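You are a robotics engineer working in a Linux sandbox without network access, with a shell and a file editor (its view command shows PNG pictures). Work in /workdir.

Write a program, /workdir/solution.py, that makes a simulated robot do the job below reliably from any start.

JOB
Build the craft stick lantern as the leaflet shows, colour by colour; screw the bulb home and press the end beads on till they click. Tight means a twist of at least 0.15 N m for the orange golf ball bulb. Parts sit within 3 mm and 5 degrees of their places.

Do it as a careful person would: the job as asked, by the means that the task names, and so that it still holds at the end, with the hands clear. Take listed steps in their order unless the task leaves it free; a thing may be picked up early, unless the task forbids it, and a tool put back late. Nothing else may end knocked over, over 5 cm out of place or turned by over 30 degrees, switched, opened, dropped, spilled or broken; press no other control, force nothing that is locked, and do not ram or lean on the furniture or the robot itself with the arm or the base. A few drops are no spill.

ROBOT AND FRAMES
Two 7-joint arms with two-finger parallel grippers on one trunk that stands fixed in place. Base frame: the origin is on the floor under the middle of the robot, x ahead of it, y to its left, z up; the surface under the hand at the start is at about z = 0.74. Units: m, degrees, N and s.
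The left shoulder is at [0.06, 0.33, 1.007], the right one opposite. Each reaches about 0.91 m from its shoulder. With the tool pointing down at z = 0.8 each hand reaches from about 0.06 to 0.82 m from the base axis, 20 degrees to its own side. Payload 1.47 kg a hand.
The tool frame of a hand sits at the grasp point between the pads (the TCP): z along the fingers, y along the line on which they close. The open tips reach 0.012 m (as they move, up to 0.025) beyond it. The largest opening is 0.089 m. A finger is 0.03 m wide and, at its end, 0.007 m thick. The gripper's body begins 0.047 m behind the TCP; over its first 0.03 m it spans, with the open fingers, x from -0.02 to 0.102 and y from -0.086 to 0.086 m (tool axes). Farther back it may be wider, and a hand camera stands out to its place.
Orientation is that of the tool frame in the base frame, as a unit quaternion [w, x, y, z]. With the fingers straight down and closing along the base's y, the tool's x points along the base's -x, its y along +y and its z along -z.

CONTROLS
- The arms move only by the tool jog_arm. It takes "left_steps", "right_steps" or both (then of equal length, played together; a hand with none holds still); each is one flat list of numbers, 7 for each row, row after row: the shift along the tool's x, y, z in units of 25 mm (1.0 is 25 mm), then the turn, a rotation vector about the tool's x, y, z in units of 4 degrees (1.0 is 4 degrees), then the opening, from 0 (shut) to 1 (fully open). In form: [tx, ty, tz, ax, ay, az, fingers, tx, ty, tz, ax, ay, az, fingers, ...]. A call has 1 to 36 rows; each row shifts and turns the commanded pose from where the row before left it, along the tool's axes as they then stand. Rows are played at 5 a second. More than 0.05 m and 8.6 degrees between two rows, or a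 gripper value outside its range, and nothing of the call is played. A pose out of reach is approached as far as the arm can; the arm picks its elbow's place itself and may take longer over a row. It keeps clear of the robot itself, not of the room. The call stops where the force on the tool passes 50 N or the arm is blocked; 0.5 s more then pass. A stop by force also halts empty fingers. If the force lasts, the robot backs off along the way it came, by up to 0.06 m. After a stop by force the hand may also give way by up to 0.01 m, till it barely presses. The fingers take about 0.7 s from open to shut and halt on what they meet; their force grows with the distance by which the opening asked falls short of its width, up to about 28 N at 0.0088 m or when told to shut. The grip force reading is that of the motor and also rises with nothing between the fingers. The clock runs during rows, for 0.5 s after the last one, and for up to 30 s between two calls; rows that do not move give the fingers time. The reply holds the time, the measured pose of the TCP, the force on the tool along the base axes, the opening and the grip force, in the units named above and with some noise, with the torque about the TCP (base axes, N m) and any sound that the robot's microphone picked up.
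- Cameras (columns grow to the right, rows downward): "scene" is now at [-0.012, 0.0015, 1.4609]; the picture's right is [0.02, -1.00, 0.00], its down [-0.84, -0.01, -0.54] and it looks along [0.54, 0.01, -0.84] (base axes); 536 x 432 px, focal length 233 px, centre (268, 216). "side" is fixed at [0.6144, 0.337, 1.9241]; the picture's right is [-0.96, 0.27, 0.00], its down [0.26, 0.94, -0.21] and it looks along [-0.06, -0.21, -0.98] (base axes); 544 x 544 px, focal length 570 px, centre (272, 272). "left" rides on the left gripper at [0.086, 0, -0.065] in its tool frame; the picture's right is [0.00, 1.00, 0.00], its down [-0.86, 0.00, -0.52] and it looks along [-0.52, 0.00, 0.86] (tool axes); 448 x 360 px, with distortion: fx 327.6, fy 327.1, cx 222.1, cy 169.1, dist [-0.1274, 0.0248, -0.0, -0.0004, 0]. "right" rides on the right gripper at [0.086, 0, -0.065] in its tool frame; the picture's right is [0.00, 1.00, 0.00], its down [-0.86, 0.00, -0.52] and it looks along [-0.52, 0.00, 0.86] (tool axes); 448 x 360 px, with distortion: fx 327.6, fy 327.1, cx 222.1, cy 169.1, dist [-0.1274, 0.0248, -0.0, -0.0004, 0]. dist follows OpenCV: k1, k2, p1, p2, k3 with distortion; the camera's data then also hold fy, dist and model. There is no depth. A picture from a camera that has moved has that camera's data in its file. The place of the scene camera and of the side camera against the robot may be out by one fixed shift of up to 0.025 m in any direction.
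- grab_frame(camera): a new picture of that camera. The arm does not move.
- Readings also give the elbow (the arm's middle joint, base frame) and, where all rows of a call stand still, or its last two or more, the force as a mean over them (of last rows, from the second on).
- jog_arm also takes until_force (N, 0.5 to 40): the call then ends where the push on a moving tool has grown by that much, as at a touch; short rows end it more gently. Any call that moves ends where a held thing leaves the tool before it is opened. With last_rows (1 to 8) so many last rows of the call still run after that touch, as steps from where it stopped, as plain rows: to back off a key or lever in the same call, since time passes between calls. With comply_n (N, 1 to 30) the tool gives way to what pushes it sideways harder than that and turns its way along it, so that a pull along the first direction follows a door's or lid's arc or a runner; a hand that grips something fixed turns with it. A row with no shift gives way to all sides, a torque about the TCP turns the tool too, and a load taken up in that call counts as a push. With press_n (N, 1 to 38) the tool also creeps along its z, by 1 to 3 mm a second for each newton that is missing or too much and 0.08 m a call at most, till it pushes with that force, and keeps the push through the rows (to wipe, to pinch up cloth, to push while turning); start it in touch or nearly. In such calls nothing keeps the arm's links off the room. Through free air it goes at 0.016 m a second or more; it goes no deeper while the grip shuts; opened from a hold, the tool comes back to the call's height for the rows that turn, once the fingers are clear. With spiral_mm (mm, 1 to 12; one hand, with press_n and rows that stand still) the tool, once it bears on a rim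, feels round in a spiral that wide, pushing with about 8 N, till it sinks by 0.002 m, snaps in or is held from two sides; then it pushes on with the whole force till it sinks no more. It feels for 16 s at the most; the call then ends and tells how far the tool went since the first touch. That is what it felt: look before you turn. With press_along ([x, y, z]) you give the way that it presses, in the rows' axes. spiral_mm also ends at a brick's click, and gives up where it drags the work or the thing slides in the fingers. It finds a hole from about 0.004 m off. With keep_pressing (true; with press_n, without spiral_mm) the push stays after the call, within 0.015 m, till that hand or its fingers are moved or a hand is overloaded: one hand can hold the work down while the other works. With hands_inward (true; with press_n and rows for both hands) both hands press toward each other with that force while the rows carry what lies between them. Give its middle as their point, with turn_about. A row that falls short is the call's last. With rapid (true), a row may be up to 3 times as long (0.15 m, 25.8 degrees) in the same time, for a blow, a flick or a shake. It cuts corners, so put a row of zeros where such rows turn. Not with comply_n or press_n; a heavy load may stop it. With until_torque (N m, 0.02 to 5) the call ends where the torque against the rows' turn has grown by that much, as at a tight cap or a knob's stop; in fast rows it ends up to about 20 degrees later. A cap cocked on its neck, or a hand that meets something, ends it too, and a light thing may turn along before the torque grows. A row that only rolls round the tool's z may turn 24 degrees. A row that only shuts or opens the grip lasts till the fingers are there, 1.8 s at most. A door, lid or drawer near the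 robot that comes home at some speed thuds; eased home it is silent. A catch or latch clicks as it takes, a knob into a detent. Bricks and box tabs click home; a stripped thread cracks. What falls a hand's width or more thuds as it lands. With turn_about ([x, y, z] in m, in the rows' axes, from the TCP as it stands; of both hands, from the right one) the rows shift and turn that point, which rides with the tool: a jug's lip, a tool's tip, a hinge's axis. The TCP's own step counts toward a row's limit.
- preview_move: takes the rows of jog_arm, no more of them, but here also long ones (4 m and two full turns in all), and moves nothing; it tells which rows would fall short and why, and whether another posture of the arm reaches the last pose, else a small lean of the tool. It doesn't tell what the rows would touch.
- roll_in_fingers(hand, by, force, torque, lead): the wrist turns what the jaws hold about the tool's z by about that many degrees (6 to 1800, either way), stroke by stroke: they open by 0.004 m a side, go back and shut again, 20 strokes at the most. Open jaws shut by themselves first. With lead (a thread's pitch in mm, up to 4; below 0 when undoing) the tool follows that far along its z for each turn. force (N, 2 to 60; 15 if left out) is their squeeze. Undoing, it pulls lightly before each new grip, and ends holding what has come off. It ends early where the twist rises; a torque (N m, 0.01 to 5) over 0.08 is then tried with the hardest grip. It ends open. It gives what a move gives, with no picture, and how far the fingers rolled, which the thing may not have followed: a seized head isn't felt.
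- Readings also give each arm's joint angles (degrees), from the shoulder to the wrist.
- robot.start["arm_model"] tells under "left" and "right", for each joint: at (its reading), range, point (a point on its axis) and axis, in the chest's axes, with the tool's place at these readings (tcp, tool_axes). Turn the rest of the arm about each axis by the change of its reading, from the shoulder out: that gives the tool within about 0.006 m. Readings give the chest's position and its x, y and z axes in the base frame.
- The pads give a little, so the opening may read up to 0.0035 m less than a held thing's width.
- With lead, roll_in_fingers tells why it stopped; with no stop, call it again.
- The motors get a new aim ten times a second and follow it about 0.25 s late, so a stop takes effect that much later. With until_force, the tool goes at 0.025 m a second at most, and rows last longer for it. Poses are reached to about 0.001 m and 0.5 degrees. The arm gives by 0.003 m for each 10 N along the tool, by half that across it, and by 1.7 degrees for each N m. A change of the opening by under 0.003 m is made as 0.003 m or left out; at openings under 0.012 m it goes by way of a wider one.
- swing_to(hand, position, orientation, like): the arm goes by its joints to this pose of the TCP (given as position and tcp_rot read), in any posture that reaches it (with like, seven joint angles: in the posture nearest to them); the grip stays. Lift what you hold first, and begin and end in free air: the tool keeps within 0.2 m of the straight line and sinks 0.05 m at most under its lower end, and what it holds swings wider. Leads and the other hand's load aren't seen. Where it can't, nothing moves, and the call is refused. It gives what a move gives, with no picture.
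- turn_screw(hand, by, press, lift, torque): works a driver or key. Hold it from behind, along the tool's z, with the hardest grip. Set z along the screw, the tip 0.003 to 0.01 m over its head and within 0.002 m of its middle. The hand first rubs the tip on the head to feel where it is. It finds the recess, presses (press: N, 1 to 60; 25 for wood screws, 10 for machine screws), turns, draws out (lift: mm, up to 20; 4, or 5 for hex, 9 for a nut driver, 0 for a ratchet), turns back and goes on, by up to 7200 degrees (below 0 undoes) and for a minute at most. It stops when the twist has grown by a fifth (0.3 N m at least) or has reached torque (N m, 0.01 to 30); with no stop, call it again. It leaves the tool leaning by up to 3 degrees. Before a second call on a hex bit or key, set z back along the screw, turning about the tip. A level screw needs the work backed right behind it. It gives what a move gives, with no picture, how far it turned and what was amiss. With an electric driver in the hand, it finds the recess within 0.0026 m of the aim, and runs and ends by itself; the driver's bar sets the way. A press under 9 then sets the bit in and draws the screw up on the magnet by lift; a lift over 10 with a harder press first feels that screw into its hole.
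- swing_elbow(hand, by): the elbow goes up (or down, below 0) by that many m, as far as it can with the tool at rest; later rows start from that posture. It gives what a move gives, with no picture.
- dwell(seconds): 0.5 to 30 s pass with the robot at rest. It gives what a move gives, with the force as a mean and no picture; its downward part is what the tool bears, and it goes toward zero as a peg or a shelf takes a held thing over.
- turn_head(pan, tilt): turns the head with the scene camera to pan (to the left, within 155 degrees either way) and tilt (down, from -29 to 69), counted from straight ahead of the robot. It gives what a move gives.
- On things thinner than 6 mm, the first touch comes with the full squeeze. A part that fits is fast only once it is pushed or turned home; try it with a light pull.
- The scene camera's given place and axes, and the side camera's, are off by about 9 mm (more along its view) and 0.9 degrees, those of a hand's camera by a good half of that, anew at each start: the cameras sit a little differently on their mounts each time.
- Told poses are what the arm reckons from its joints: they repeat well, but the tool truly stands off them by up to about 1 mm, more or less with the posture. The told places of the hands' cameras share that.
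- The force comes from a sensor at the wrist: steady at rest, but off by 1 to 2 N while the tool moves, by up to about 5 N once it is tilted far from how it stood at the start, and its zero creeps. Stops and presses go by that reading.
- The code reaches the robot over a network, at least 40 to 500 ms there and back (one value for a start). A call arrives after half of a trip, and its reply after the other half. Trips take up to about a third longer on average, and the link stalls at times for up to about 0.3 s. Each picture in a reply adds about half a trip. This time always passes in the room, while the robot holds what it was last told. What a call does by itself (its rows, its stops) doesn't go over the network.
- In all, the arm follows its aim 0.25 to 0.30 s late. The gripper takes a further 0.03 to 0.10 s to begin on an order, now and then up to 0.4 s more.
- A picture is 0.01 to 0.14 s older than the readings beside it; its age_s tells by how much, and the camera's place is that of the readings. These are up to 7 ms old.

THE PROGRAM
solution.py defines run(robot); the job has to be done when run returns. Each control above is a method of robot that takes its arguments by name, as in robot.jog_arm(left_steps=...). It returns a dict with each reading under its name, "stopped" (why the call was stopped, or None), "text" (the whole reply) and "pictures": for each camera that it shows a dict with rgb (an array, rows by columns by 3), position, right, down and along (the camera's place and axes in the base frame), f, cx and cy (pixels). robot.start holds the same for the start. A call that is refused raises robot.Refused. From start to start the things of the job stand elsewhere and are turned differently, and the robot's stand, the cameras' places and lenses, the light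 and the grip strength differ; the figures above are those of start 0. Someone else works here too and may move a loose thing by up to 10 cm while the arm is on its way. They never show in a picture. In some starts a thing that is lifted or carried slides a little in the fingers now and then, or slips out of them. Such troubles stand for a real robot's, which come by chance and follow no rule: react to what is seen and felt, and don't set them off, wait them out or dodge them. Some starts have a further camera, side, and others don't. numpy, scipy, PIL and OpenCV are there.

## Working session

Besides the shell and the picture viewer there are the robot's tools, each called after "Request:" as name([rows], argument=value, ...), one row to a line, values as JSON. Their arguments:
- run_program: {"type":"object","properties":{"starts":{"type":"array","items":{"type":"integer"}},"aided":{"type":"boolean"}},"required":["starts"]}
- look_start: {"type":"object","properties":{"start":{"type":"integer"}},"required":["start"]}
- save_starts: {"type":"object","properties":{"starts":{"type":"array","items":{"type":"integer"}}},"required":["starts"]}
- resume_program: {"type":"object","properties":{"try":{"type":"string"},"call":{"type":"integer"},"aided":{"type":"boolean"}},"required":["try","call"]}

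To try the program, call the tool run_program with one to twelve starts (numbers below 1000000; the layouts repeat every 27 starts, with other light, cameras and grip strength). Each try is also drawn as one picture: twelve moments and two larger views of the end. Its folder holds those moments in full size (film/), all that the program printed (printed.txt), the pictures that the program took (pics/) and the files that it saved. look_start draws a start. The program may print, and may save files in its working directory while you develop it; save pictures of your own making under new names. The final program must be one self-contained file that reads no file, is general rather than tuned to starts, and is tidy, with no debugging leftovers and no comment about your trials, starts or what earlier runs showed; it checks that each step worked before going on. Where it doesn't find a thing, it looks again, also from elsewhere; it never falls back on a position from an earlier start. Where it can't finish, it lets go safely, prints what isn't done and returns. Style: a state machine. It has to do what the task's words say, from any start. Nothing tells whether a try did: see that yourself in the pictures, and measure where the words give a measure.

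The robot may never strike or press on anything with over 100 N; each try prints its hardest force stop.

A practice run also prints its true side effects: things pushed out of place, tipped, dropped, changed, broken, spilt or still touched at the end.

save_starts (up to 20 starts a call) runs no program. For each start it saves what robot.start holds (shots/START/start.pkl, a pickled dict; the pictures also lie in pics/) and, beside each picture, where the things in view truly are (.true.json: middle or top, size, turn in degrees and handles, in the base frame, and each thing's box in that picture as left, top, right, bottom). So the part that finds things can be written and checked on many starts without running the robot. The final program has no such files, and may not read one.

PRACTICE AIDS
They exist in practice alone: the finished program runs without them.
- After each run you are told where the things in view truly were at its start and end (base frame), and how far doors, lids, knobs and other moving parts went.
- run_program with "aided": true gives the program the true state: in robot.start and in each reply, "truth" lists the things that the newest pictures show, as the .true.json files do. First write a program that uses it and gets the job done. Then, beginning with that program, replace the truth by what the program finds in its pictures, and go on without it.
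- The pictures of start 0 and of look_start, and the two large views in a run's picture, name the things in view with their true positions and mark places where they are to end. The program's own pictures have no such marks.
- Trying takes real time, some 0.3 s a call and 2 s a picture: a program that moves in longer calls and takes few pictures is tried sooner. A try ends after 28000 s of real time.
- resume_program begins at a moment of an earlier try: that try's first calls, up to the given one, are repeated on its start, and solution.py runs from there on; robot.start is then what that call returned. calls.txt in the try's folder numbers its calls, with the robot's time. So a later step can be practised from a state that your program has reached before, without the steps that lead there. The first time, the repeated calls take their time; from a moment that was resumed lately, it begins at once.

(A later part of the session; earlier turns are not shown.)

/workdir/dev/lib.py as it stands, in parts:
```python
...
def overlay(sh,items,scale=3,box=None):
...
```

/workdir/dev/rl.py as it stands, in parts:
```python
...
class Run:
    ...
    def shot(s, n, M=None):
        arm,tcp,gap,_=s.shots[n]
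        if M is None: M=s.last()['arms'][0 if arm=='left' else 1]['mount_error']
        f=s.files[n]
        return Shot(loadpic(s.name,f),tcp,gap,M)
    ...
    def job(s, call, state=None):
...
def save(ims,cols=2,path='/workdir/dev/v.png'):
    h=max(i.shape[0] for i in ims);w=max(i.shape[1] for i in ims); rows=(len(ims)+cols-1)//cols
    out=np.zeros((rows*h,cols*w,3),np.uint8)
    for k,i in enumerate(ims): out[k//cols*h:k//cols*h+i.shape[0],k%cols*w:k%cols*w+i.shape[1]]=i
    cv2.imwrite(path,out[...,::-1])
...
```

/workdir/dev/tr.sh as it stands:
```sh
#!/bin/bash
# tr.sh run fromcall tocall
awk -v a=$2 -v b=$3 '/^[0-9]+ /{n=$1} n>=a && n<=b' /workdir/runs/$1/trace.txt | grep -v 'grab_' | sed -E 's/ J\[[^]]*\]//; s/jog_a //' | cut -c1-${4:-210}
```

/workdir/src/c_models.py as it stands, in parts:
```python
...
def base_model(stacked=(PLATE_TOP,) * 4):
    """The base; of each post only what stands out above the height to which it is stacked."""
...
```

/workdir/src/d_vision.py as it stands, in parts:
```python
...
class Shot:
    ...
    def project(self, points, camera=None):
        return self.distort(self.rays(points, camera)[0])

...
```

Request:
run_program(starts=[1012,2012,3012,4013,5013,6016,7016,8017,9017])

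```text
start 1012: the program ran to its end; ended at 1299 s after 826 calls; force stops 0; side effects: none; picture: runs/030_start1012/film.png
truly, at the start (base frame, m): lantern base middle [0.498, 0.098, 0.813], turned 27.0 degrees; green slat middle [0.602, 0.463, 0.756], turned -87.0 degrees; green slat middle [0.504, -0.189, 0.756], turned 76.0 degrees; yellow slat middle [0.516, 0.458, 0.756], turned -87.0 degrees; yellow slat middle [0.747, 0.419, 0.756], turned 106.0 degrees; red slat middle [0.642, -0.14, 0.756], turned -90.0 degrees; red slat middle [0.645, 0.465, 0.756], turned -87.0 degrees; green slat middle [0.555, -0.14, 0.756], turned -90.0 degrees; green slat middle [0.559, 0.46, 0.756], turned -87.0 degrees; yellow slat middle [0.495, 0.308, 0.748], turned -31.0 degrees; yellow slat middle [0.685, -0.14, 0.756], turned -90.0 degrees; red slat middle [0.688, 0.468, 0.756], turned -87.0 degrees; red slat middle [0.598, -0.14, 0.756], turned -90.0 degrees; handle frame middle [0.787, 0.198, 0.769], turned -67.0 degrees; orange golf ball bulb middle [0.582, -0.272, 0.767], turned 55.0 degrees; blue end bead middle [0.728, -0.085, 0.757], turned 90.0 degrees
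truly, at the end (base frame, m): lantern base middle [0.498, 0.097, 0.813], turned 23.0 degrees; green slat middle [0.521, 0.041, 0.775], turned 23.0 degrees; green slat middle [0.475, 0.152, 0.775], turned 23.0 degrees; yellow slat middle [0.553, 0.12, 0.791], turned -68.0 degrees; yellow slat middle [0.443, 0.074, 0.791], turned -67.0 degrees; red slat middle [0.552, 0.119, 0.851], turned -67.0 degrees; red slat middle [0.521, 0.042, 0.806], turned -157.0 degrees; green slat middle [0.553, 0.12, 0.821], turned -67.0 degrees; green slat middle [0.442, 0.074, 0.821], turned -67.0 degrees; yellow slat middle [0.475, 0.152, 0.836], turned 23.0 degrees; yellow slat middle [0.521, 0.041, 0.836], turned 23.0 degrees; red slat middle [0.474, 0.152, 0.806], turned 23.0 degrees; red slat middle [0.442, 0.073, 0.851], turned -67.0 degrees; handle frame middle [0.497, 0.096, 0.883], turned -157.0 degrees; orange golf ball bulb middle [0.498, 0.097, 0.833], turned -31.0 degrees; blue end bead middle [0.419, 0.129, 0.884], turned -158.0 degrees
mount: the right hand did not get through: stopped in row 9 (right hand): the held thing left the tool; the commanded pose is now the measured one
The lantern is built.
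calls 826 time 1299.3 built 18

start 2012: the program ran to its end; ended at 1176 s after 811 calls; force stops 0; side effects: none; picture: runs/030_start2012/film.png
truly, at the start (base frame, m): lantern base middle [0.554, 0.166, 0.813], turned -116.0 degrees; green slat middle [0.657, 0.456, 0.756], turned -97.0 degrees; green slat middle [0.507, -0.127, 0.752], turned -46.0 degrees; yellow slat middle [0.571, 0.466, 0.756], turned -97.0 degrees; yellow slat middle [0.776, 0.313, 0.752], turned 86.0 degrees; red slat middle [0.687, -0.132, 0.756], turned -87.0 degrees; red slat middle [0.7, 0.451, 0.756], turned -97.0 degrees; green slat middle [0.6, -0.136, 0.756], turned -87.0 degrees; green slat middle [0.614, 0.461, 0.756], turned -97.0 degrees; yellow slat middle [0.665, 0.335, 0.756], turned -7.0 degrees; yellow slat middle [0.73, -0.13, 0.756], turned -87.0 degrees; red slat middle [0.743, 0.446, 0.756], turned -97.0 degrees; red slat middle [0.643, -0.134, 0.756], turned -87.0 degrees; handle frame middle [0.904, 0.186, 0.769], turned 9.0 degrees; orange golf ball bulb middle [0.68, -0.242, 0.785], turned 93.0 degrees; blue end bead middle [0.77, -0.073, 0.757], turned 93.0 degrees
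truly, at the end (base frame, m): lantern base middle [0.554, 0.166, 0.813], turned -116.0 degrees; green slat middle [0.501, 0.192, 0.821], turned -116.0 degrees; green slat middle [0.527, 0.112, 0.775], turned -27.0 degrees; yellow slat middle [0.607, 0.139, 0.791], turned 64.0 degrees; yellow slat middle [0.581, 0.22, 0.836], turned 154.0 degrees; red slat middle [0.607, 0.139, 0.851], turned -116.0 degrees; red slat middle [0.527, 0.112, 0.806], turned -26.0 degrees; green slat middle [0.608, 0.139, 0.821], turned -116.0 degrees; green slat middle [0.58, 0.219, 0.775], turned -26.0 degrees; yellow slat middle [0.5, 0.192, 0.791], turned 64.0 degrees; yellow slat middle [0.528, 0.112, 0.836], turned 154.0 degrees; red slat middle [0.581, 0.22, 0.806], turned 154.0 degrees; red slat middle [0.5, 0.193, 0.851], turned -116.0 degrees; handle frame middle [0.554, 0.165, 0.883], turned 153.0 degrees; orange golf ball bulb middle [0.554, 0.166, 0.833], turned -151.0 degrees; blue end bead middle [0.634, 0.193, 0.884], turned 121.0 degrees
[568] set_down handle frame
The lantern is built.
calls 811 time 1175.5 built 18

start 3012: the program ran to its end; ended at 1733 s after 1018 calls; force stops 0; side effects: none; picture: runs/030_start3012/film.png
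truly, at the start (base frame, m): lantern base middle [0.553, -0.048, 0.813], turned -41.0 degrees; green slat middle [0.626, 0.252, 0.756], turned -88.0 degrees; green slat middle [0.559, -0.359, 0.756], turned -94.0 degrees; yellow slat middle [0.513, 0.258, 0.752], turned -102.0 degrees; yellow slat middle [0.756, 0.257, 0.756], turned -88.0 degrees; red slat middle [0.642, -0.34, 0.756], turned -90.0 degrees; red slat middle [0.67, 0.254, 0.756], turned -88.0 degrees; green slat middle [0.396, -0.31, 0.748], turned 54.0 degrees; green slat middle [0.583, 0.251, 0.756], turned -88.0 degrees; yellow slat middle [0.745, 0.122, 0.752], turned 3.0 degrees; yellow slat middle [0.685, -0.34, 0.756], turned -90.0 degrees; red slat middle [0.713, 0.255, 0.756], turned -88.0 degrees; red slat middle [0.599, -0.34, 0.756], turned -90.0 degrees; handle frame middle [0.801, -0.021, 0.769], turned -133.0 degrees; orange golf ball bulb middle [0.63, -0.45, 0.785], turned 90.0 degrees; blue end bead middle [0.76, -0.251, 0.749], turned -75.0 degrees
truly, at the end (base frame, m): lantern base middle [0.592, -0.04, 0.817], turned -45.0 degrees; green slat middle [0.551, 0.002, 0.778], turned -134.0 degrees; green slat middle [0.633, 0.003, 0.827], turned -45.0 degrees; yellow slat middle [0.633, -0.082, 0.842], turned -135.0 degrees; yellow slat middle [0.635, 0.003, 0.797], turned -45.0 degrees; red slat middle [0.642, -0.34, 0.756], turned -90.0 degrees; red slat middle [0.635, -0.082, 0.812], turned -134.0 degrees; green slat middle [0.636, -0.081, 0.782], turned -135.0 degrees; green slat middle [0.549, -0.083, 0.824], turned 135.0 degrees; yellow slat middle [0.55, -0.082, 0.793], turned -45.0 degrees; yellow slat middle [0.548, 0.002, 0.839], turned 45.0 degrees; red slat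 middle [0.55, 0.002, 0.808], turned -135.0 degrees; red slat middle [0.598, -0.34, 0.756], turned -90.0 degrees; handle frame middle [0.801, -0.021, 0.769], turned -133.0 degrees; orange golf ball bulb middle [0.591, -0.04, 0.837], turned -156.0 degrees; blue end bead middle [0.76, -0.251, 0.749], turned -75.0 degrees
[140] find_lantern green slat
mount: the left hand did not get through: stopped in row 6 (left hand): the held thing left the tool; the commanded pose is now the measured one
[258] search yellow slat
[492] search yellow slat
[605] search yellow slat
[617] search yellow slat
[626] search yellow slat
[638] search yellow slat
[647] search yellow slat
[656] search yellow slat
[663] search yellow slat
[669] search yellow slat
[684] search yellow slat
[693] search yellow slat
[702] search yellow slat
[760] search yellow slat
[766] search yellow slat
[778] search yellow slat
[796] search yellow slat
[805] search yellow slat
inspect: the pictures of the yellow slat do not agree
[826] search yellow slat
[832] search yellow slat
[871] hand_over yellow slat
mount: the yellow slat did not go on
[891] lay_aside yellow slat
[895] search yellow slat
[924] find_lantern yellow slat
[930] set_down yellow slat
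[976] push_down yellow slat
[987] push_down yellow slat
[997] push_down yellow slat
[1007] push_down yellow slat
[1017] push_down yellow slat
Not done: 1 x yellow slat.
Not done: 2 x red slat.
Not done: 1 x handle frame.
Not done: 4 x bead.
calls 1018 time 1732.7 built 10

start 4013: the program ran to its end; ended at 1324 s after 825 calls; force stops 0; side effects: none; picture: runs/030_start4013/film.png
truly, at the start (base frame, m): lantern base middle [0.504, 0.106, 0.813], turned 0.0 degrees; green slat middle [0.585, 0.425, 0.756], turned -94.0 degrees; green slat middle [0.406, -0.143, 0.748], turned 1.0 degrees; yellow slat middle [0.499, 0.432, 0.756], turned -94.0 degrees; yellow slat middle [0.715, 0.415, 0.756], turned -94.0 degrees; red slat middle [0.649, -0.185, 0.756], turned -90.0 degrees; red slat middle [0.628, 0.422, 0.756], turned -94.0 degrees; green slat middle [0.553, -0.256, 0.756], turned -96.0 degrees; green slat middle [0.542, 0.429, 0.756], turned -94.0 degrees; yellow slat middle [0.588, 0.287, 0.756], turned -24.0 degrees; yellow slat middle [0.692, -0.185, 0.756], turned -90.0 degrees; red slat middle [0.671, 0.419, 0.756], turned -94.0 degrees; red slat middle [0.606, -0.184, 0.756], turned -90.0 degrees; handle frame middle [0.704, 0.076, 0.773], turned -171.0 degrees; orange golf ball bulb middle [0.637, -0.295, 0.785], turned 90.0 degrees; blue end bead middle [0.736, -0.107, 0.757], turned -148.0 degrees
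truly, at the end (base frame, m): lantern base middle [0.504, 0.106, 0.813], turned -2.0 degrees; green slat middle [0.564, 0.104, 0.821], turned -93.0 degrees; green slat middle [0.502, 0.047, 0.775], turned -2.0 degrees; yellow slat middle [0.564, 0.104, 0.791], turned 88.0 degrees; yellow slat middle [0.502, 0.046, 0.836], turned -2.0 degrees; red slat middle [0.565, 0.104, 0.851], turned 88.0 degrees; red slat middle [0.502, 0.046, 0.806], turned 178.0 degrees; green slat middle [0.506, 0.166, 0.775], turned -2.0 degrees; green slat middle [0.445, 0.109, 0.821], turned -92.0 degrees; yellow slat middle [0.444, 0.108, 0.791], turned -92.0 degrees; yellow slat middle [0.506, 0.166, 0.836], turned 178.0 degrees; red slat middle [0.445, 0.108, 0.851], turned -92.0 degrees; red slat middle [0.506, 0.166, 0.806], turned 178.0 degrees; handle frame middle [0.504, 0.106, 0.883], turned 178.0 degrees; orange golf ball bulb middle [0.504, 0.106, 0.833], turned -174.0 degrees; blue end bead middle [0.566, 0.164, 0.884], turned -77.0 degrees
pick: the red slat is not where it was
The lantern is built.
calls 825 time 1323.7 built 18

start 5013: the program ran to its end; ended at 1401 s after 836 calls; force stops 0; side effects: none; picture: runs/030_start5013/film.png
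truly, at the start (base frame, m): lantern base middle [0.529, -0.051, 0.813], turned 53.0 degrees; green slat middle [0.586, 0.31, 0.756], turned -81.0 degrees; green slat middle [0.51, -0.294, 0.756], turned -88.0 degrees; yellow slat middle [0.5, 0.296, 0.756], turned -81.0 degrees; yellow slat middle [0.748, 0.225, 0.752], turned -63.0 degrees; red slat middle [0.64, -0.289, 0.756], turned -88.0 degrees; red slat middle [0.628, 0.317, 0.756], turned -81.0 degrees; green slat middle [0.553, -0.293, 0.756], turned -88.0 degrees; green slat middle [0.543, 0.303, 0.756], turned -81.0 degrees; yellow slat middle [0.563, 0.168, 0.752], turned 37.0 degrees; yellow slat middle [0.683, -0.288, 0.756], turned -88.0 degrees; red slat middle [0.671, 0.324, 0.756], turned -81.0 degrees; red slat middle [0.596, -0.291, 0.756], turned -88.0 degrees; handle frame middle [0.846, 0.023, 0.769], turned 110.0 degrees; orange golf ball bulb middle [0.597, -0.465, 0.759], turned -94.0 degrees; blue end bead middle [0.734, -0.235, 0.757], turned 133.0 degrees
truly, at the end (base frame, m): lantern base middle [0.526, -0.05, 0.813], turned 51.0 degrees; green slat middle [0.488, -0.096, 0.821], turned -39.0 degrees; green slat middle [0.573, -0.087, 0.775], turned 51.0 degrees; yellow slat middle [0.573, -0.088, 0.836], turned 51.0 degrees; yellow slat middle [0.489, -0.096, 0.791], turned -39.0 degrees; red slat middle [0.48, -0.012, 0.806], turned 50.0 degrees; red slat middle [0.488, -0.096, 0.851], turned 141.0 degrees; green slat middle [0.48, -0.012, 0.775], turned 51.0 degrees; green slat middle [0.564, -0.003, 0.821], turned 141.0 degrees; yellow slat middle [0.48, -0.012, 0.836], turned -129.0 degrees; yellow slat middle [0.564, -0.003, 0.791], turned 141.0 degrees; red slat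 middle [0.573, -0.087, 0.806], turned 51.0 degrees; red slat middle [0.564, -0.003, 0.851], turned -39.0 degrees; handle frame middle [0.526, -0.05, 0.883], turned 51.0 degrees; orange golf ball bulb middle [0.526, -0.05, 0.833], turned -51.0 degrees; blue end bead middle [0.611, -0.041, 0.884], turned 19.0 degrees
pick: the red slat is not where it was
[586] search handle frame
The lantern is built.
calls 836 time 1400.9 built 18

start 6016: the program ran to its end; ended at 2090 s after 1040 calls; force stops 0; side effects: none; picture: runs/030_start6016/film.png
truly, at the start (base frame, m): lantern base middle [0.549, 0.056, 0.813], turned 153.0 degrees; green slat middle [0.6, 0.35, 0.756], turned -98.0 degrees; green slat middle [0.434, -0.222, 0.752], turned -3.0 degrees; yellow slat middle [0.514, 0.362, 0.756], turned -98.0 degrees; yellow slat middle [0.729, 0.333, 0.756], turned -98.0 degrees; red slat middle [0.64, -0.235, 0.756], turned -91.0 degrees; red slat middle [0.643, 0.345, 0.756], turned -98.0 degrees; green slat middle [0.553, -0.234, 0.756], turned -91.0 degrees; green slat middle [0.557, 0.356, 0.756], turned -98.0 degrees; yellow slat middle [0.606, 0.229, 0.756], turned -8.0 degrees; yellow slat middle [0.683, -0.236, 0.756], turned -91.0 degrees; red slat middle [0.686, 0.339, 0.756], turned -98.0 degrees; red slat middle [0.596, -0.235, 0.756], turned -91.0 degrees; handle frame middle [0.805, 0.083, 0.769], turned 3.0 degrees; orange golf ball bulb middle [0.552, -0.37, 0.767], turned -179.0 degrees; blue end bead middle [0.739, -0.156, 0.757], turned -167.0 degrees
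truly, at the end (base frame, m): lantern base middle [0.549, 0.058, 0.813], turned 157.0 degrees; green slat middle [0.571, 0.113, 0.775], turned 157.0 degrees; green slat middle [0.526, 0.003, 0.775], turned -23.0 degrees; yellow slat middle [0.493, 0.081, 0.791], turned -113.0 degrees; yellow slat middle [0.525, 0.002, 0.836], turned -23.0 degrees; red slat middle [0.604, 0.035, 0.851], turned 67.0 degrees; red slat middle [0.572, 0.113, 0.806], turned 157.0 degrees; green slat middle [0.603, 0.034, 0.821], turned -113.0 degrees; green slat middle [0.493, 0.08, 0.821], turned -112.0 degrees; yellow slat middle [0.604, 0.035, 0.791], turned 68.0 degrees; yellow slat middle [0.572, 0.113, 0.836], turned -23.0 degrees; red slat middle [0.526, 0.002, 0.806], turned 157.0 degrees; red slat middle [0.493, 0.081, 0.851], turned 67.0 degrees; handle frame middle [0.549, 0.057, 0.883], turned 157.0 degrees; orange golf ball bulb middle [0.549, 0.058, 0.833], turned -3.0 degrees; blue end bead middle [0.627, 0.09, 0.884], turned -44.0 degrees
mount: the left hand did not get through: stopped in row 19 (left hand): the held thing left the tool; the commanded pose is now the measured one
[371] search_lantern green slat
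pick: the yellow slat is not where it was
[532] search yellow slat
pick: the left hand did not get through: stopped in row 5 (left hand): the held thing left the tool; the commanded pose is now the measured one
[671] search handle frame
[695] set_down handle frame
mount: the right hand did not get through: stopped in row 17 (right hand): the held thing left the tool; the commanded pose is now the measured one
[946] search_lantern bead
[949] search bead
[977] set_down bead
The lantern is built.
calls 1040 time 2089.3 built 18

start 7016: the program ran to its end; ended at 1351 s after 852 calls; force stops 0; side effects: none; picture: runs/030_start7016/film.png
truly, at the start (base frame, m): lantern base middle [0.536, -0.063, 0.813], turned 104.0 degrees; green slat middle [0.599, 0.274, 0.756], turned -95.0 degrees; green slat middle [0.4, -0.362, 0.748], turned -73.0 degrees; yellow slat middle [0.513, 0.281, 0.756], turned -95.0 degrees; yellow slat middle [0.728, 0.264, 0.756], turned -95.0 degrees; red slat middle [0.642, -0.34, 0.756], turned -90.0 degrees; red slat middle [0.642, 0.271, 0.756], turned -95.0 degrees; green slat middle [0.555, -0.34, 0.756], turned -90.0 degrees; green slat middle [0.556, 0.278, 0.756], turned -95.0 degrees; yellow slat middle [0.611, 0.153, 0.756], turned -5.0 degrees; yellow slat middle [0.685, -0.34, 0.756], turned -90.0 degrees; red slat middle [0.685, 0.267, 0.756], turned -95.0 degrees; red slat middle [0.602, -0.265, 0.752], turned -90.0 degrees; handle frame middle [0.752, 0.002, 0.769], turned -69.0 degrees; orange golf ball bulb middle [0.753, -0.472, 0.764], turned -33.0 degrees; blue end bead middle [0.785, -0.268, 0.749], turned 35.0 degrees
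truly, at the end (base frame, m): lantern base middle [0.536, -0.063, 0.813], turned 100.0 degrees; green slat middle [0.526, -0.004, 0.775], turned 10.0 degrees; green slat middle [0.478, -0.073, 0.821], turned -80.0 degrees; yellow slat middle [0.477, -0.073, 0.791], turned -80.0 degrees; yellow slat middle [0.526, -0.004, 0.836], turned -170.0 degrees; red slat middle [0.478, -0.073, 0.851], turned -80.0 degrees; red slat middle [0.526, -0.004, 0.806], turned 10.0 degrees; green slat middle [0.546, -0.122, 0.775], turned 10.0 degrees; green slat middle [0.595, -0.053, 0.821], turned -80.0 degrees; yellow slat middle [0.595, -0.053, 0.791], turned -81.0 degrees; yellow slat middle [0.546, -0.122, 0.836], turned 10.0 degrees; red slat middle [0.595, -0.052, 0.851], turned 100.0 degrees; red slat middle [0.546, -0.122, 0.806], turned 10.0 degrees; handle frame middle [0.537, -0.063, 0.883], turned 10.0 degrees; orange golf ball bulb middle [0.536, -0.063, 0.833], turned 22.0 degrees; blue end bead middle [0.585, 0.006, 0.884], turned -111.0 degrees
pick: the yellow slat is not where it was
[236] search yellow slat
[790] set_down bead
The lantern is built.
calls 852 time 1351.4 built 18

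start 8017: the program ran to its end; ended at 1595 s after 830 calls; force stops 0; side effects: none; picture: runs/030_start8017/film.png
truly, at the start (base frame, m): lantern base middle [0.545, -0.104, 0.813], turned -145.0 degrees; green slat middle [0.597, 0.272, 0.756], turned -91.0 degrees; green slat middle [0.396, -0.322, 0.748], turned -14.0 degrees; yellow slat middle [0.49, 0.302, 0.756], turned 92.0 degrees; yellow slat middle [0.758, 0.297, 0.752], turned -66.0 degrees; red slat middle [0.642, -0.34, 0.756], turned -90.0 degrees; red slat middle [0.64, 0.271, 0.756], turned -91.0 degrees; green slat middle [0.555, -0.34, 0.756], turned -90.0 degrees; green slat middle [0.553, 0.273, 0.756], turned -91.0 degrees; yellow slat middle [0.493, 0.117, 0.752], turned 34.0 degrees; yellow slat middle [0.685, -0.34, 0.756], turned -90.0 degrees; red slat middle [0.683, 0.27, 0.756], turned -91.0 degrees; red slat middle [0.599, -0.34, 0.756], turned -90.0 degrees; handle frame middle [0.807, -0.009, 0.769], turned 128.0 degrees; orange golf ball bulb middle [0.68, -0.513, 0.761], turned -68.0 degrees; blue end bead middle [0.728, -0.285, 0.757], turned 90.0 degrees
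truly, at the end (base frame, m): lantern base middle [0.545, -0.103, 0.813], turned -150.0 degrees; green slat middle [0.575, -0.154, 0.821], turned 30.0 degrees; green slat middle [0.493, -0.133, 0.775], turned -60.0 degrees; yellow slat middle [0.515, -0.051, 0.791], turned 30.0 degrees; yellow slat middle [0.493, -0.133, 0.836], turned -60.0 degrees; red slat middle [0.492, -0.133, 0.806], turned 120.0 degrees; red slat middle [0.575, -0.155, 0.851], turned -150.0 degrees; green slat middle [0.597, -0.073, 0.775], turned -60.0 degrees; green slat middle [0.515, -0.051, 0.821], turned -150.0 degrees; yellow slat middle [0.575, -0.155, 0.791], turned 30.0 degrees; yellow slat middle [0.597, -0.073, 0.836], turned 120.0 degrees; red slat middle [0.515, -0.051, 0.851], turned -150.0 degrees; red slat middle [0.597, -0.073, 0.806], turned 120.0 degrees; handle frame middle [0.545, -0.103, 0.883], turned 120.0 degrees; orange golf ball bulb middle [0.545, -0.103, 0.833], turned 161.0 degrees; blue end bead middle [0.463, -0.081, 0.884], turned 149.0 degrees
[145] find_lantern green slat
pick: the yellow slat is not where it was
[260] search yellow slat
The lantern is built.
calls 830 time 1595.2 built 18

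start 9017: the program ran to its end; ended at 1408 s after 861 calls; force stops 0; side effects: none; picture: runs/030_start9017/film.png
truly, at the start (base frame, m): lantern base middle [0.521, 0.019, 0.813], turned -19.0 degrees; green slat middle [0.598, 0.355, 0.756], turned -90.0 degrees; green slat middle [0.527, -0.277, 0.756], turned 117.0 degrees; yellow slat middle [0.486, 0.301, 0.752], turned -103.0 degrees; yellow slat middle [0.753, 0.304, 0.752], turned 107.0 degrees; red slat middle [0.635, -0.242, 0.756], turned -90.0 degrees; red slat middle [0.641, 0.355, 0.756], turned -90.0 degrees; green slat middle [0.425, -0.256, 0.748], turned 68.0 degrees; green slat middle [0.555, 0.355, 0.756], turned -90.0 degrees; yellow slat middle [0.604, 0.217, 0.756], turned -168.0 degrees; yellow slat middle [0.678, -0.242, 0.756], turned -90.0 degrees; red slat middle [0.685, 0.355, 0.756], turned -90.0 degrees; red slat middle [0.592, -0.242, 0.756], turned -90.0 degrees; handle frame middle [0.792, 0.107, 0.769], turned 156.0 degrees; orange golf ball bulb middle [0.623, -0.352, 0.785], turned 90.0 degrees; blue end bead middle [0.721, -0.187, 0.757], turned 90.0 degrees
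truly, at the end (base frame, m): lantern base middle [0.521, 0.019, 0.813], turned -19.0 degrees; green slat middle [0.464, 0.039, 0.775], turned -109.0 degrees; green slat middle [0.577, -0.001, 0.775], turned -109.0 degrees; yellow slat middle [0.577, -0.001, 0.836], turned 71.0 degrees; yellow slat middle [0.501, -0.038, 0.791], turned 161.0 degrees; red slat middle [0.501, -0.037, 0.851], turned -20.0 degrees; red slat middle [0.578, -0.001, 0.806], turned -109.0 degrees; green slat middle [0.54, 0.075, 0.821], turned 160.0 degrees; green slat middle [0.5, -0.038, 0.821], turned -19.0 degrees; yellow slat middle [0.54, 0.076, 0.791], turned 160.0 degrees; yellow slat middle [0.463, 0.039, 0.836], turned 71.0 degrees; red slat middle [0.464, 0.039, 0.806], turned 71.0 degrees; red slat middle [0.54, 0.076, 0.851], turned -20.0 degrees; handle frame middle [0.521, 0.019, 0.883], turned 71.0 degrees; orange golf ball bulb middle [0.521, 0.019, 0.833], turned -152.0 degrees; blue end bead middle [0.484, 0.095, 0.884], turned 175.0 degrees
[716] set_down bead
[807] set_down bead
The lantern is built.
calls 861 time 1408.1 built 18
```

```bash
cd /workdir/dev; grep -E "^(==|!!|  base|  seat|  part)|left the tool" ../runs/030_start3012/trace.txt | cut -c1-150 | awk '/call 1[23456][0-9] |call 2[3-9][0-9] /{p=1} /call (1[789][0-9]|2[012][0-9]|[3-9][0-9][0-9]) /{p=0} p' | head -70
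```

```text
== route green slat call 132 t 282.3 tries 0
== mount green slat call 132 t 282.3 tries 0
  base None None
== find_lantern green slat call 136 t 293.4 tries 0
== route green slat call 140 t 300.3 tries 1
== mount green slat call 140 t 300.3 tries 1
  base [552.1 -49.  740.7] ypr [134.1  -0.1  -0. ] sc 0.50 brown:188/0.99 china:24/1.00 orange:35/0.71 post:288/0.96
  base [552.2 -48.8 740.7] ypr [134.1  -0.1  -0.1] sc 0.46 brown:344/0.99 china:86/1.00 hole:8/0.75 orange:129/0.67 post:434/0.92 white:41/0.78
== check green slat call 156 t 338.8 tries 1
  base [552.3 -48.6 740.4] ypr [134.2  -0.1  -0.1] sc 0.49 brown:241/1.00 china:58/0.97 hole:1/0.00 orange:86/0.51 post:196/0.92 white:37/0.73
  seat [0.3 0.2 0.4] ypr [-0.1  0.5 -0.2]
== done green slat call 158 t 339.7 tries 1
== choose green slat call 158 t 339.7 tries 0
== inspect green slat call 158 t 339.7 tries 0
  part [626.5 251.6 747.1] ypr [91.4  0.2  0. ] axis [0. 0. 1.]
== pick green slat call 165 t 350.5 tries 0
== pick yellow slat call 236 t 459.2 tries 0
== route yellow slat call 248 t 474.2 tries 0
== mount yellow slat call 248 t 474.2 tries 0
249 jog_a left_=36 t=476.9 l p[0.5343, 0.219, 0.8204] z[-0.  -0.1 -1. ] F[0.3, -0.4, -0.2] T[0.03, 0.04, 0.0] g 0.0 J[  8  15   3 125   7  40 -88] STO
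!! mount the left hand did not get through: stopped in row 6 (left hand): the held thing left the tool; the commanded pose is now the measured one
== recover yellow slat call 249 t 476.9 tries 1
== take_stock yellow slat call 251 t 479.2 tries 1
== search yellow slat call 254 t 481.5 tries 1
== choose yellow slat call 258 t 486.2 tries 1
== inspect yellow slat call 258 t 486.2 tries 1
  part [743.3 120.8 744.7] ypr [2.8 3.8 0. ] axis [0.07 0.   1.  ]
== pick yellow slat call 264 t 497.6 tries 1
== route yellow slat call 276 t 512.5 tries 1
== mount yellow slat call 276 t 512.5 tries 1
  base [551.2 -49.1 740.8] ypr [134.2  -0.   -0.1] sc 0.53 brown:139/0.92 china:24/1.00 foot:12/0.75 green:115/0.97 orange:36/1.00 post:253/0.95 yello
  base [551.4 -49.2 740.7] ypr [134.1   0.   -0.1] sc 0.49 brown:203/0.94 china:87/0.99 foot:34/0.76 green:261/0.95 hole:3/0.33 orange:128/0.86 post:3
== check yellow slat call 289 t 536.9 tries 1
  base [551.3 -49.4 740.6] ypr [134.1  -0.   -0.1] sc 0.49 brown:173/0.99 china:56/0.98 foot:21/0.81 green:174/0.95 orange:86/0.84 post:150/0.98 white
  seat [0.3 0.5 1.6] ypr [ 0.1 -0.4 -0.5]
== done yellow slat call 291 t 537.8 tries 1
== choose red slat call 291 t 537.8 tries 0
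== inspect red slat call 291 t 537.8 tries 0
  part [712.3 254.1 747.7] ypr [91.6  0.1 -0. ] axis [-0.  0.  1.]
== pick red slat call 298 t 549.1 tries 0
```

```bash
cd /workdir/dev; cat > t101.py <<'E'
from rl import *
r=Run('030_start3012')
last=None
for c,st,d in r.snaps:
    if c>235 and st in('search','choose','inspect','lay_aside','set_down'):
        s=str([(p[1][:3,3]*1000).round().astype(int).tolist()+[round(float(p[1][2,2]),1)] for p in d['parts'] if p[0][:3]=='yel'])
        if s!=last: print(c,st,len(d['built']),d['job']['tries'],s)
        last=s
E
python3 t101.py; ls ../runs/030_start3012/film
```

```text
254 search 4 1 [[686, -336, 745, 1.0], [745, 118, 743, 1.0]]
258 choose 4 1 [[686, -336, 745, 1.0], [745, 118, 743, 1.0], [523, 232, 746, 1.0]]
291 choose 5 0 [[686, -336, 745, 1.0], [523, 232, 746, 1.0]]
398 choose 8 0 [[688, -340, 745, 1.0], [523, 232, 746, 1.0]]
436 choose 9 0 [[688, -340, 745, 1.0]]
473 choose 10 0 []
492 choose 10 0 [[524, 233, 744, 1.0]]
495 choose 10 0.5 []
605 choose 10 0.5 [[510, 245, 754, -0.0]]
611 choose 10 1.0 []
617 choose 10 1.0 [[524, 233, 744, 1.0]]
620 choose 10 1.5 []
626 choose 10 1.5 [[523, 233, 745, 1.0]]
632 choose 10 2.0 []
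638 choose 10 2.0 [[522, 233, 745, 1.0]]
641 choose 10 2.5 []
647 choose 10 2.5 [[512, 243, 757, -0.1]]
653 choose 10 3.0 []
656 choose 10 3.0 [[522, 234, 741, 1.0]]
659 choose 10 3.5 []
663 choose 10 3.5 [[524, 232, 745, 1.0]]
666 choose 10 4.0 []
669 choose 10 4.0 [[521, 234, 741, 1.0]]
672 choose 10 4.5 []
684 choose 10 4.5 [[509, 240, 755, -0.0]]
687 choose 10 5.0 []
693 choose 10 5.0 [[522, 235, 743, 1.0]]
696 choose 10 5.5 []
702 choose 10 5.5 [[523, 234, 743, 1.0]]
705 choose 10 6.0 []
760 choose 10 6.0 [[513, 243, 751, 0.0]]
763 choose 10 6.5 []
766 choose 10 6.5 [[522, 234, 741, 1.0]]
772 choose 10 7.0 []
778 choose 10 7.0 [[523, 233, 745, 1.0]]
781 choose 10 7.5 []
796 choose 10 7.5 [[547, 241, 754, -0.1]]
799 choose 10 8.0 [[513, 242, 751, 0.1]]
802 choose 10 8.5 []
805 choose 10 8.5 [[522, 234, 742, 1.0]]
817 choose 10 9.5 [[522, 232, 746, 1.0]]
823 choose 10 10.0 []
826 choose 10 10.0 [[523, 234, 743, 1.0]]
829 choose 10 10.5 []
832 choose 10 10.5 [[523, 234, 742, 1.0]]
886 lay_aside 10 11.5 []
895 choose 10 12.5 [[613, 193, 747, 1.0]]
924 set_down 10 13.5 []
930 inspect 10 14.5 [[432, 76, 740, 1.0]]
00_0s.png
01_57s.png
02_94s.png
03_180s.png
04_314s.png
05_438s.png
06_549s.png
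07_760s.png
08_1042s.png
09_1287s.png
10_1502s.png
11_1733s.png
```

```bash
cd /workdir/dev; cat > t102.py <<'E'
from rl import *
r=Run('030_start3012')
ns=[n for n in sorted(r.shots) if 486<n<496 or 602<n<633]; print(ns)
ims=[]
for n in ns:
    s=r.shot(n); u=s.project(np.array([0.52,0.236,0.752])); im=np.pad(s.rgb.astype(np.uint8),((200,200),(200,200),(0,0)))
    x,y=np.clip(u,0,(447,359)).astype(int)+200; im=cv2.resize(im[y-100:y+100,x-110:x+110],None,fx=1.8,fy=1.8,interpolation=cv2.INTER_CUBIC).copy(); cv2.putText(im,str(n),(4,18),0,0.6,(255,255,255),2); ims.append(im)
save(ims,4)
E
python3 t102.py; ./tr.sh 030_start3012 832 1018 170 | grep -E "^(==|!!|  base|  seat|  part|  held)|STOP" | cut -c1-170 | head -56
```

```text
[489, 492, 495, 605, 608, 611, 614, 617, 620, 623, 626, 629, 632]
== choose yellow slat call 832 t 1372.9 tries 10.5
== inspect yellow slat call 832 t 1372.9 tries 10.5
  part [510.7 242.3 756.8] ypr [50.1 -3.7 82.6] axis [ 0.76 -0.64  0.13]
== pick yellow slat call 838 t 1382.2 tries 10.5
  held [76.9  7.6  7.6] ypr [ -0.5  15.7 109.6] world [511.3 239.9 800.2] ypr [-129.5    3.1  -62.9] rel [ 234.6 -172.5   59.9] ypr [ 96.1   3.1 -62.9]
== route yellow slat call 851 t 1402.6 tries 10.5
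== hand_over yellow slat call 851 t 1402.6 tries 10.5
  held [76.8  7.6  7.8] ypr [ -1.   15.9 109.3] world [ 402.   -49.  1029.9] ypr [-150.6  -12.1  -24.7] rel [104.9 107.7 289.7] ypr [ 75.  -12.1 -24.7]
  held [ 1.2 -0.3 33.7] ypr [-179.8   16.7  179.4] world [ 403.2  -49.5 1031.4] ypr [-153.3  -13.5  -25.8] rel [103.6 107.2 291.1] ypr [ 72.3 -13.5 -25.8]
== route yellow slat call 871 t 1437.7 tries 10.5
== mount yellow slat call 871 t 1437.7 tries 10.5
  held [ 1.1 -2.7 34.5] ypr [180.   16.4 168.3] world [550.5 -46.8 909. ] ypr [-135.6    0.3  -11.2] rel [  2.5   0.1 168.8] ypr [ 90.    0.3 -11.1]
  base [552.3 -48.7 740. ] ypr [134.4   0.   -0. ] sc 0.48 brown:42/1.00 china:22/1.00 foot:23/0.74 green:222/0.88 orange:33/1.00 post:164/0.95 red:169/0.93 white:3/0.00 
  held [ 0.5 -3.  36.3] ypr [-179.8   17.9  167.7] world [594.1 -91.4 896.7] ypr [-136.3   -1.5   -0.8] rel [-59.8  -0.  156.7] ypr [89.3 -1.5 -0.8]
  base [552.3 -48.6 740. ] ypr [134.4  -0.   -0. ] sc 0.44 brown:103/0.99 china:83/1.00 foot:43/0.58 green:466/0.93 orange:135/0.76 post:166/0.93 red:227/0.74 white:41/0.
  held [ 0.5 -3.1 37.2] ypr [-179.8   17.1  167.2] world [596.  -92.7 871.1] ypr [-135.7    1.1   -0.2] rel [-62.1  -0.4 131.1] ypr [89.9  1.  -0.2]
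882 right=9 until=7 t=1457.3 r p[0.5842, -0.0982, 0.9045] z[ 0.37  0.07 -0.93] F[3.8, -0.3, 0.7] T[-0.03, -0.11, 0.05] g 0.0176 STOP stopped in row 3 (right hand): the fo
!! mount the yellow slat did not go on
== recover yellow slat call 882 t 1457.3 tries 11.5
  held [-5.5 -2.9 34.6] ypr [179.9  34.9 167.9] world [590.4 -96.8 924.9] ypr [-139.   -17.2    0.5] rel [-61.    6.4 184.9] ypr [ 86.6 -17.2   0.5]
== lay_aside yellow slat call 886 t 1461.2 tries 11.5
889 right=21 until=3 t=1477.5 r p[0.6025, 0.1879, 0.795] z[ 0.44  0.25 -0.86] F[0.8, -0.2, 0.4] T[0.0, 0.13, 0.05] g 0.018 STOP stopped in row 21 (right hand): the force 
== search yellow slat call 891 t 1480.3 tries 12.5
== choose yellow slat call 895 t 1484.5 tries 12.5
== inspect yellow slat call 895 t 1484.5 tries 12.5
  part [612.5 193.2 748.8] ypr [29.6 -0.2  0. ] axis [-0. -0.  1.]
== pick yellow slat call 903 t 1498.2 tries 12.5
  held [ 6.   0.7 28.5] ypr [   0.1   -0.3 -179.8] world [612.  191.9 798.7] ypr [29.3  0.1  0.3] rel [ 130.2 -210.8   58.5] ypr [-105.1    0.1    0.3]
== route yellow slat call 915 t 1512.0 tries 12.5
== mount yellow slat call 915 t 1512.0 tries 12.5
  held [ 5.9  0.5 30.9] ypr [   0.2   -0.8 -179.5] world [551.8 -49.  907.3] ypr [44.2  0.7  0.5] rel [  0.1   0.6 167.2] ypr [-90.1   0.7   0.5]
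  base None None
== find_lantern yellow slat call 918 t 1521.2 tries 12.5
== route yellow slat call 924 t 1545.0 tries 13.5
== set_down yellow slat call 924 t 1545.0 tries 13.5
== inspect yellow slat call 930 t 1573.0 tries 14.5
  part [432.2  75.8 740. ] ypr [-0.1  0.1  0. ] axis [ 0. -0.  1.]
== pick yellow slat call 937 t 1582.5 tries 14.5
  held [ 6.5  0.3 28.3] ypr [   0.2    0.3 -179.9] world [432.9  76.  790.3] ypr [-0.5  0.   0.1] rel [193.7  29.2  49.3] ypr [-135.7    0.1    0.1]
== route yellow slat call 951 t 1601.0 tries 14.5
== mount yellow slat call 951 t 1601.0 tries 14.5
  held [ 6.6  0.2 28.1] ypr [   0.1    0.5 -179.7] world [591.1 -40.6 912. ] ypr [45.3 -0.1  0.2] rel [ -0.8   0.4 170.9] ypr [-89.9  -0.1   0.2]
  base [590.  -40.2 740.8] ypr [135.3   0.   -0.1] sc 0.22 china:21/0.33 foot:55/0.44 green:224/0.32 orange:21/0.14 post:210/0.71 red:171/0.01 white:6/0.33 yellow:212/0.8
  held [ 6.6  0.3 28.1] ypr [  0.1   0.5 179.9] world [632.6 -82.6 900.7] ypr [45.3 -0.1 -0.2] rel [-60.2   0.1 159.9] ypr [-90.   -0.   -0.1]
  base [590.  -40.2 740.9] ypr [135.2   0.   -0.1] sc 0.24 brown:40/0.05 china:66/0.41 foot:84/0.50 green:381/0.59 hole:20/0.90 orange:123/0.38 post:236/0.72 red:254/0.19
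  held [ 6.8  0.5 27.9] ypr [  0.    0.7 179.3] world [632.3 -82.5 871.9] ypr [45.3 -0.4 -0.9] rel [-59.9   0.1 130.9] ypr [-89.9  -0.3  -0.8]
962 right=9 until=7 t=1622.6 r p[0.6284, -0.0869, 0.8631] z[ 0. -0. -1.] F[1.1, -0.5, 1.3] T[0.1, 0.04, -0.01] g 0.0176 STOP stopped in row 9 (right hand): the force on t
== check yellow slat call 964 t 1626.1 tries 14.5
  base [589.7 -40.2 740.7] ypr [135.   0.  -0.] sc 0.31 brown:64/0.14 china:64/0.33 foot:35/0.54 green:196/0.83 hole:16/0.88 orange:90/0.59 post:65/0.95 red:89/0.66 white
  seat [ 1.1 -0.2  6.6] ypr [ 0.3 -1.5  0.3]
  base [589.8 -40.  740.7] ypr [135.2   0.   -0. ] sc 0.24 brown:65/0.09 china:107/0.38 foot:35/0.54 green:486/0.49 hole:15/0.93 orange:162/0.46 post:112/0.86 red:186/0.3
  seat [ 0.4 -0.2  6.1] ypr [ 0.1 -1.8  0.5]
== push_down yellow slat call 970 t 1633.0 tries 14.5
== check yellow slat call 976 t 1650.2 tries 16.5
  base [591.2 -39.8 742.7] ypr [136.1  -0.   -0.1] sc 0.26 brown:87/0.68 china:25/0.36 foot:55/0.56 green:241/0.73 hole:17/1.00 orange:73/0.49 post:84/0.71 red:121/0.72 r
  seat [-0.9  0.6  4.7] ypr [-0.4 -0.8  1.8]
```

View /workdir/dev/v.png

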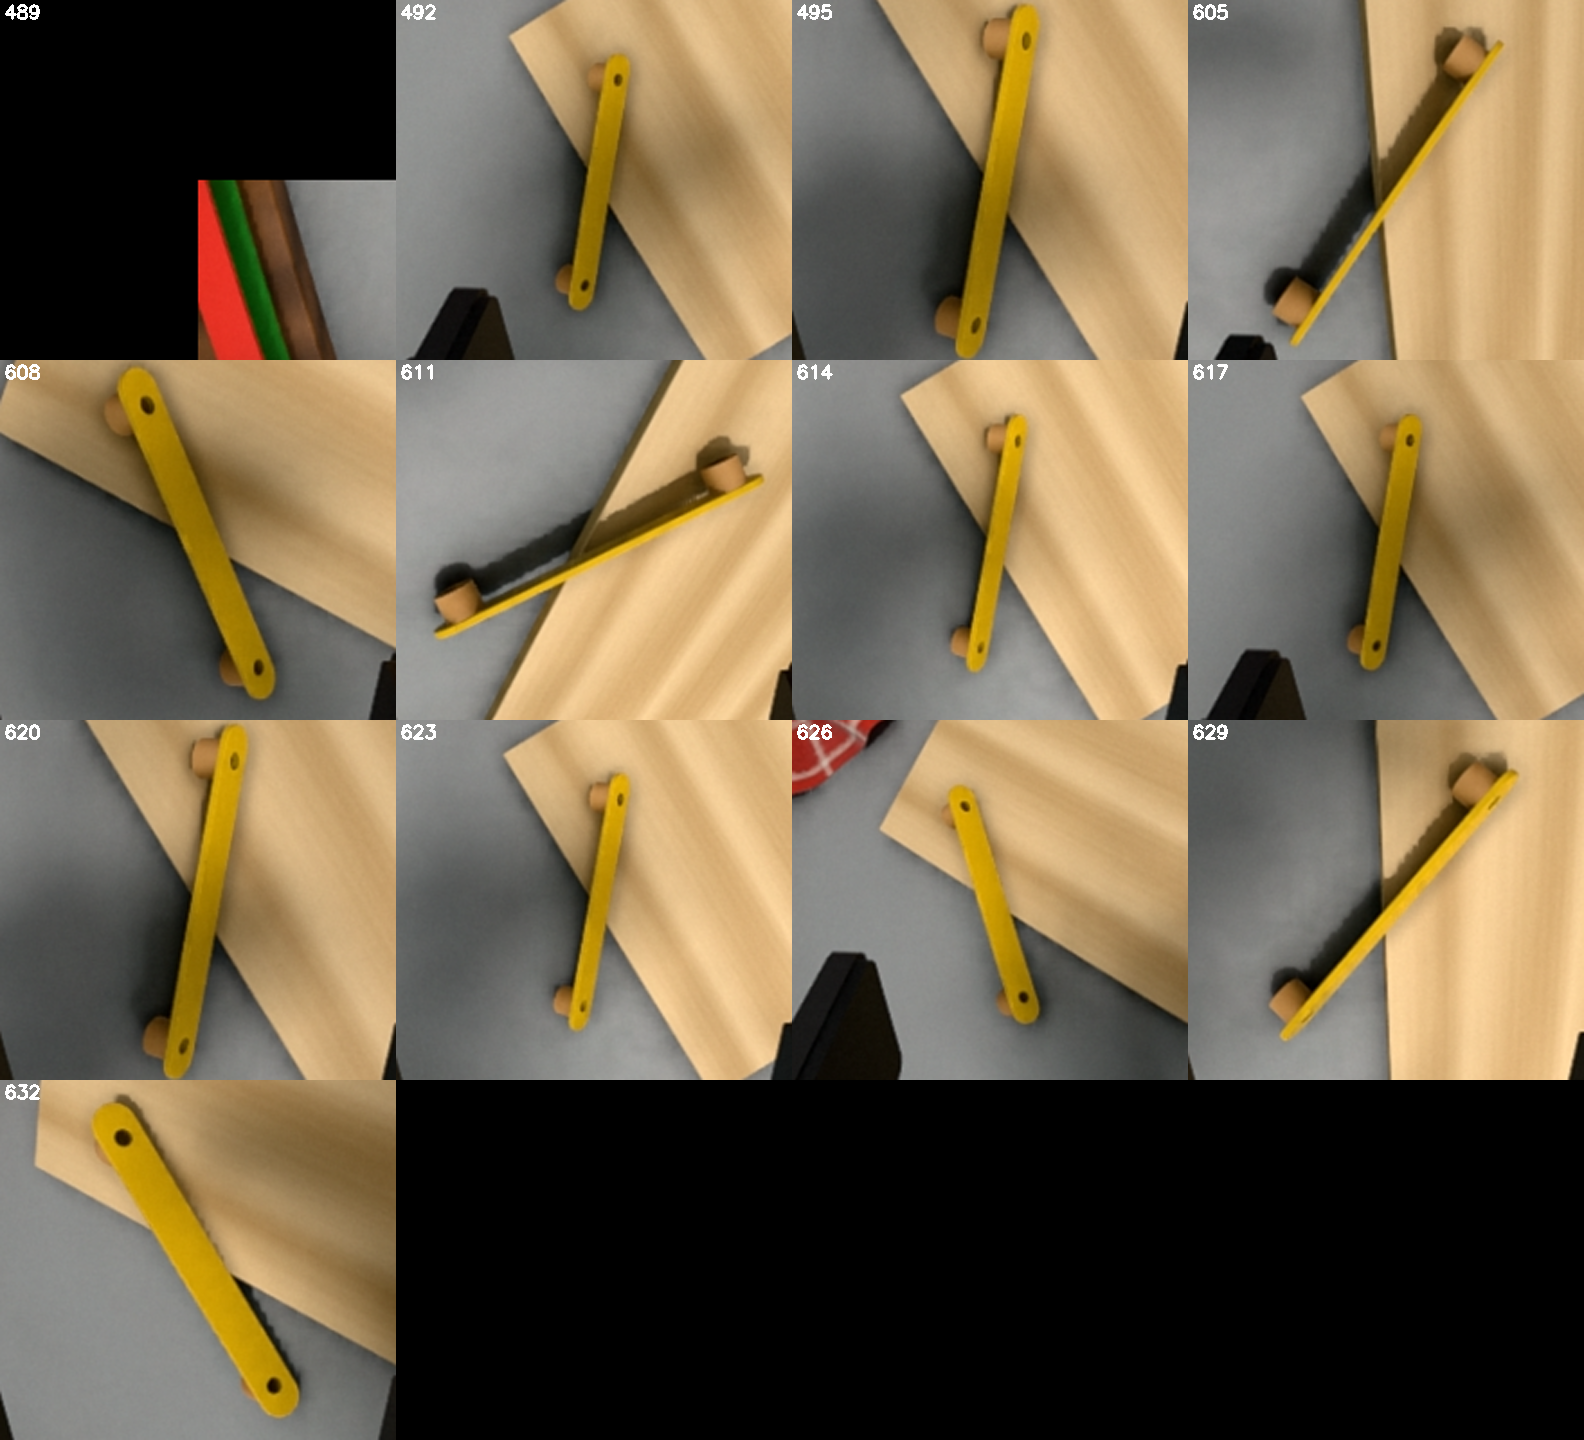

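```bash
cd /workdir/dev; ./tr.sh 030_start3012 871 919 330 | grep -v "^  " | cut -c1-290 | sed -e 's/ J\[[^]]*\]//' | awk '$1+0>=876 && $1+0<=892 || /^==|^!!/'; cat > t103.py <<'E'
from rl import *
r=Run('030_start3012'); job=r.job(871,'mount'); w=job.world
ns=[n for n in sorted(r.shots) if 868<n<919]; print(ns)
ims=[]
for n in ns:
    s=r.shot(n); im=overlay(s,[(base_model(),w.base)],1).copy(); cv2.putText(im,str(n),(4,18),0,0.6,(255,255,255),2); ims.append(im)
save(ims,4)
E
python3 t103.py
```

```text
== route yellow slat call 871 t 1437.7 tries 10.5
== mount yellow slat call 871 t 1437.7 tries 10.5
876 right=1 t=1450.3 r p[0.5836, -0.096, 0.9313] z[ 0.34  0.06 -0.94] F[0.7, -0.2, 0.4] T[0.01, 0.11, 0.02] g 0.0176
878 right=3 t=1452.1 r p[0.5827, -0.0969, 0.9244] z[ 0.36  0.07 -0.93] F[0.8, -0.2, 0.4] T[0.01, 0.13, 0.01] g 0.0176
879 right=10 until=7 t=1454.8 r p[0.5841, -0.0978, 0.9062] z[ 0.37  0.07 -0.93] F[4.2, -1.7, 2.0] T[-0.02, -0.01, 0.04] g 0.0176
880 right=1 t=1455.7 r p[0.5841, -0.0978, 0.9061] z[ 0.37  0.07 -0.93] F[4.3, -1.6, 1.9] T[-0.01, 0.0, 0.03] g 0.0176
882 right=9 until=7 t=1457.3 r p[0.5842, -0.0982, 0.9045] z[ 0.37  0.07 -0.93] F[3.8, -0.3, 0.7] T[-0.03, -0.11, 0.05] g 0.0176 STOP stopped in row 3 (right hand): the force on the tool changed by as much as was asked; the commanded pose now lies on the row's line, as far along as the tool
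!! mount the yellow slat did not go on
== recover yellow slat call 882 t 1457.3 tries 11.5
883 right=1 t=1458.2 r p[0.5842, -0.0982, 0.9046] z[ 0.37  0.07 -0.93] F[5.4, -1.4, 0.6] T[-0.03, -0.09, 0.12] g 0.0176
884 right=6 t=1460.2 r p[0.5833, -0.0978, 0.9583] z[ 0.35  0.07 -0.93] F[-0.5, -0.8, -2.4] T[-0.18, 0.35, 0.19] g 0.018
885 right=1 t=1461.2 r p[0.5837, -0.0972, 0.9594] z[ 0.35  0.07 -0.93] F[0.4, -1.4, -0.8] T[-0.16, 0.35, 0.1] g 0.018
== lay_aside yellow slat call 886 t 1461.2 tries 11.5
887 right=36 t=1471.2 r p[0.6064, 0.1711, 0.8513] z[ 0.44  0.24 -0.87] F[0.6, -0.1, 0.4] T[-0.01, 0.1, 0.02] g 0.018
888 right=4 t=1472.7 r p[0.6015, 0.1874, 0.8871] z[ 0.44  0.25 -0.86] F[0.8, -0.2, 0.3] T[0.0, 0.13, 0.04] g 0.018
889 right=21 until=3 t=1477.5 r p[0.6025, 0.1879, 0.795] z[ 0.44  0.25 -0.86] F[0.8, -0.2, 0.4] T[0.0, 0.13, 0.05] g 0.018 STOP stopped in row 21 (right hand): the force on the tool changed by as much as was asked; the commanded pose now lies on the row's line, as far along as the tool got
890 right=1 t=1478.6 r p[0.6024, 0.1882, 0.7951] z[ 0.44  0.25 -0.86] F[0.9, -0.2, 0.4] T[0.0, 0.14, 0.05] g 0.0381
891 right=5 t=1480.3 r p[0.602, 0.1875, 0.8454] z[ 0.44  0.25 -0.86] F[0.9, -0.2, 0.2] T[0.0, 0.12, 0.04] g 0.0381
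== search yellow slat call 891 t 1480.3 tries 12.5
892 right=1 t=1482.1 r p[0.6021, 0.1878, 0.8459] z[ 0.44  0.25 -0.86] F[0.9, -0.3, 0.4] T[0.01, 0.13, 0.05] g 0.07
== choose yellow slat call 895 t 1484.5 tries 12.5
== inspect yellow slat call 895 t 1484.5 tries 12.5
== pick yellow slat call 903 t 1498.2 tries 12.5
== route yellow slat call 915 t 1512.0 tries 12.5
== mount yellow slat call 915 t 1512.0 tries 12.5
== find_lantern yellow slat call 918 t 1521.2 tries 12.5
[871, 874, 877, 881, 886, 895, 898, 903, 907, 911, 915, 918]
```

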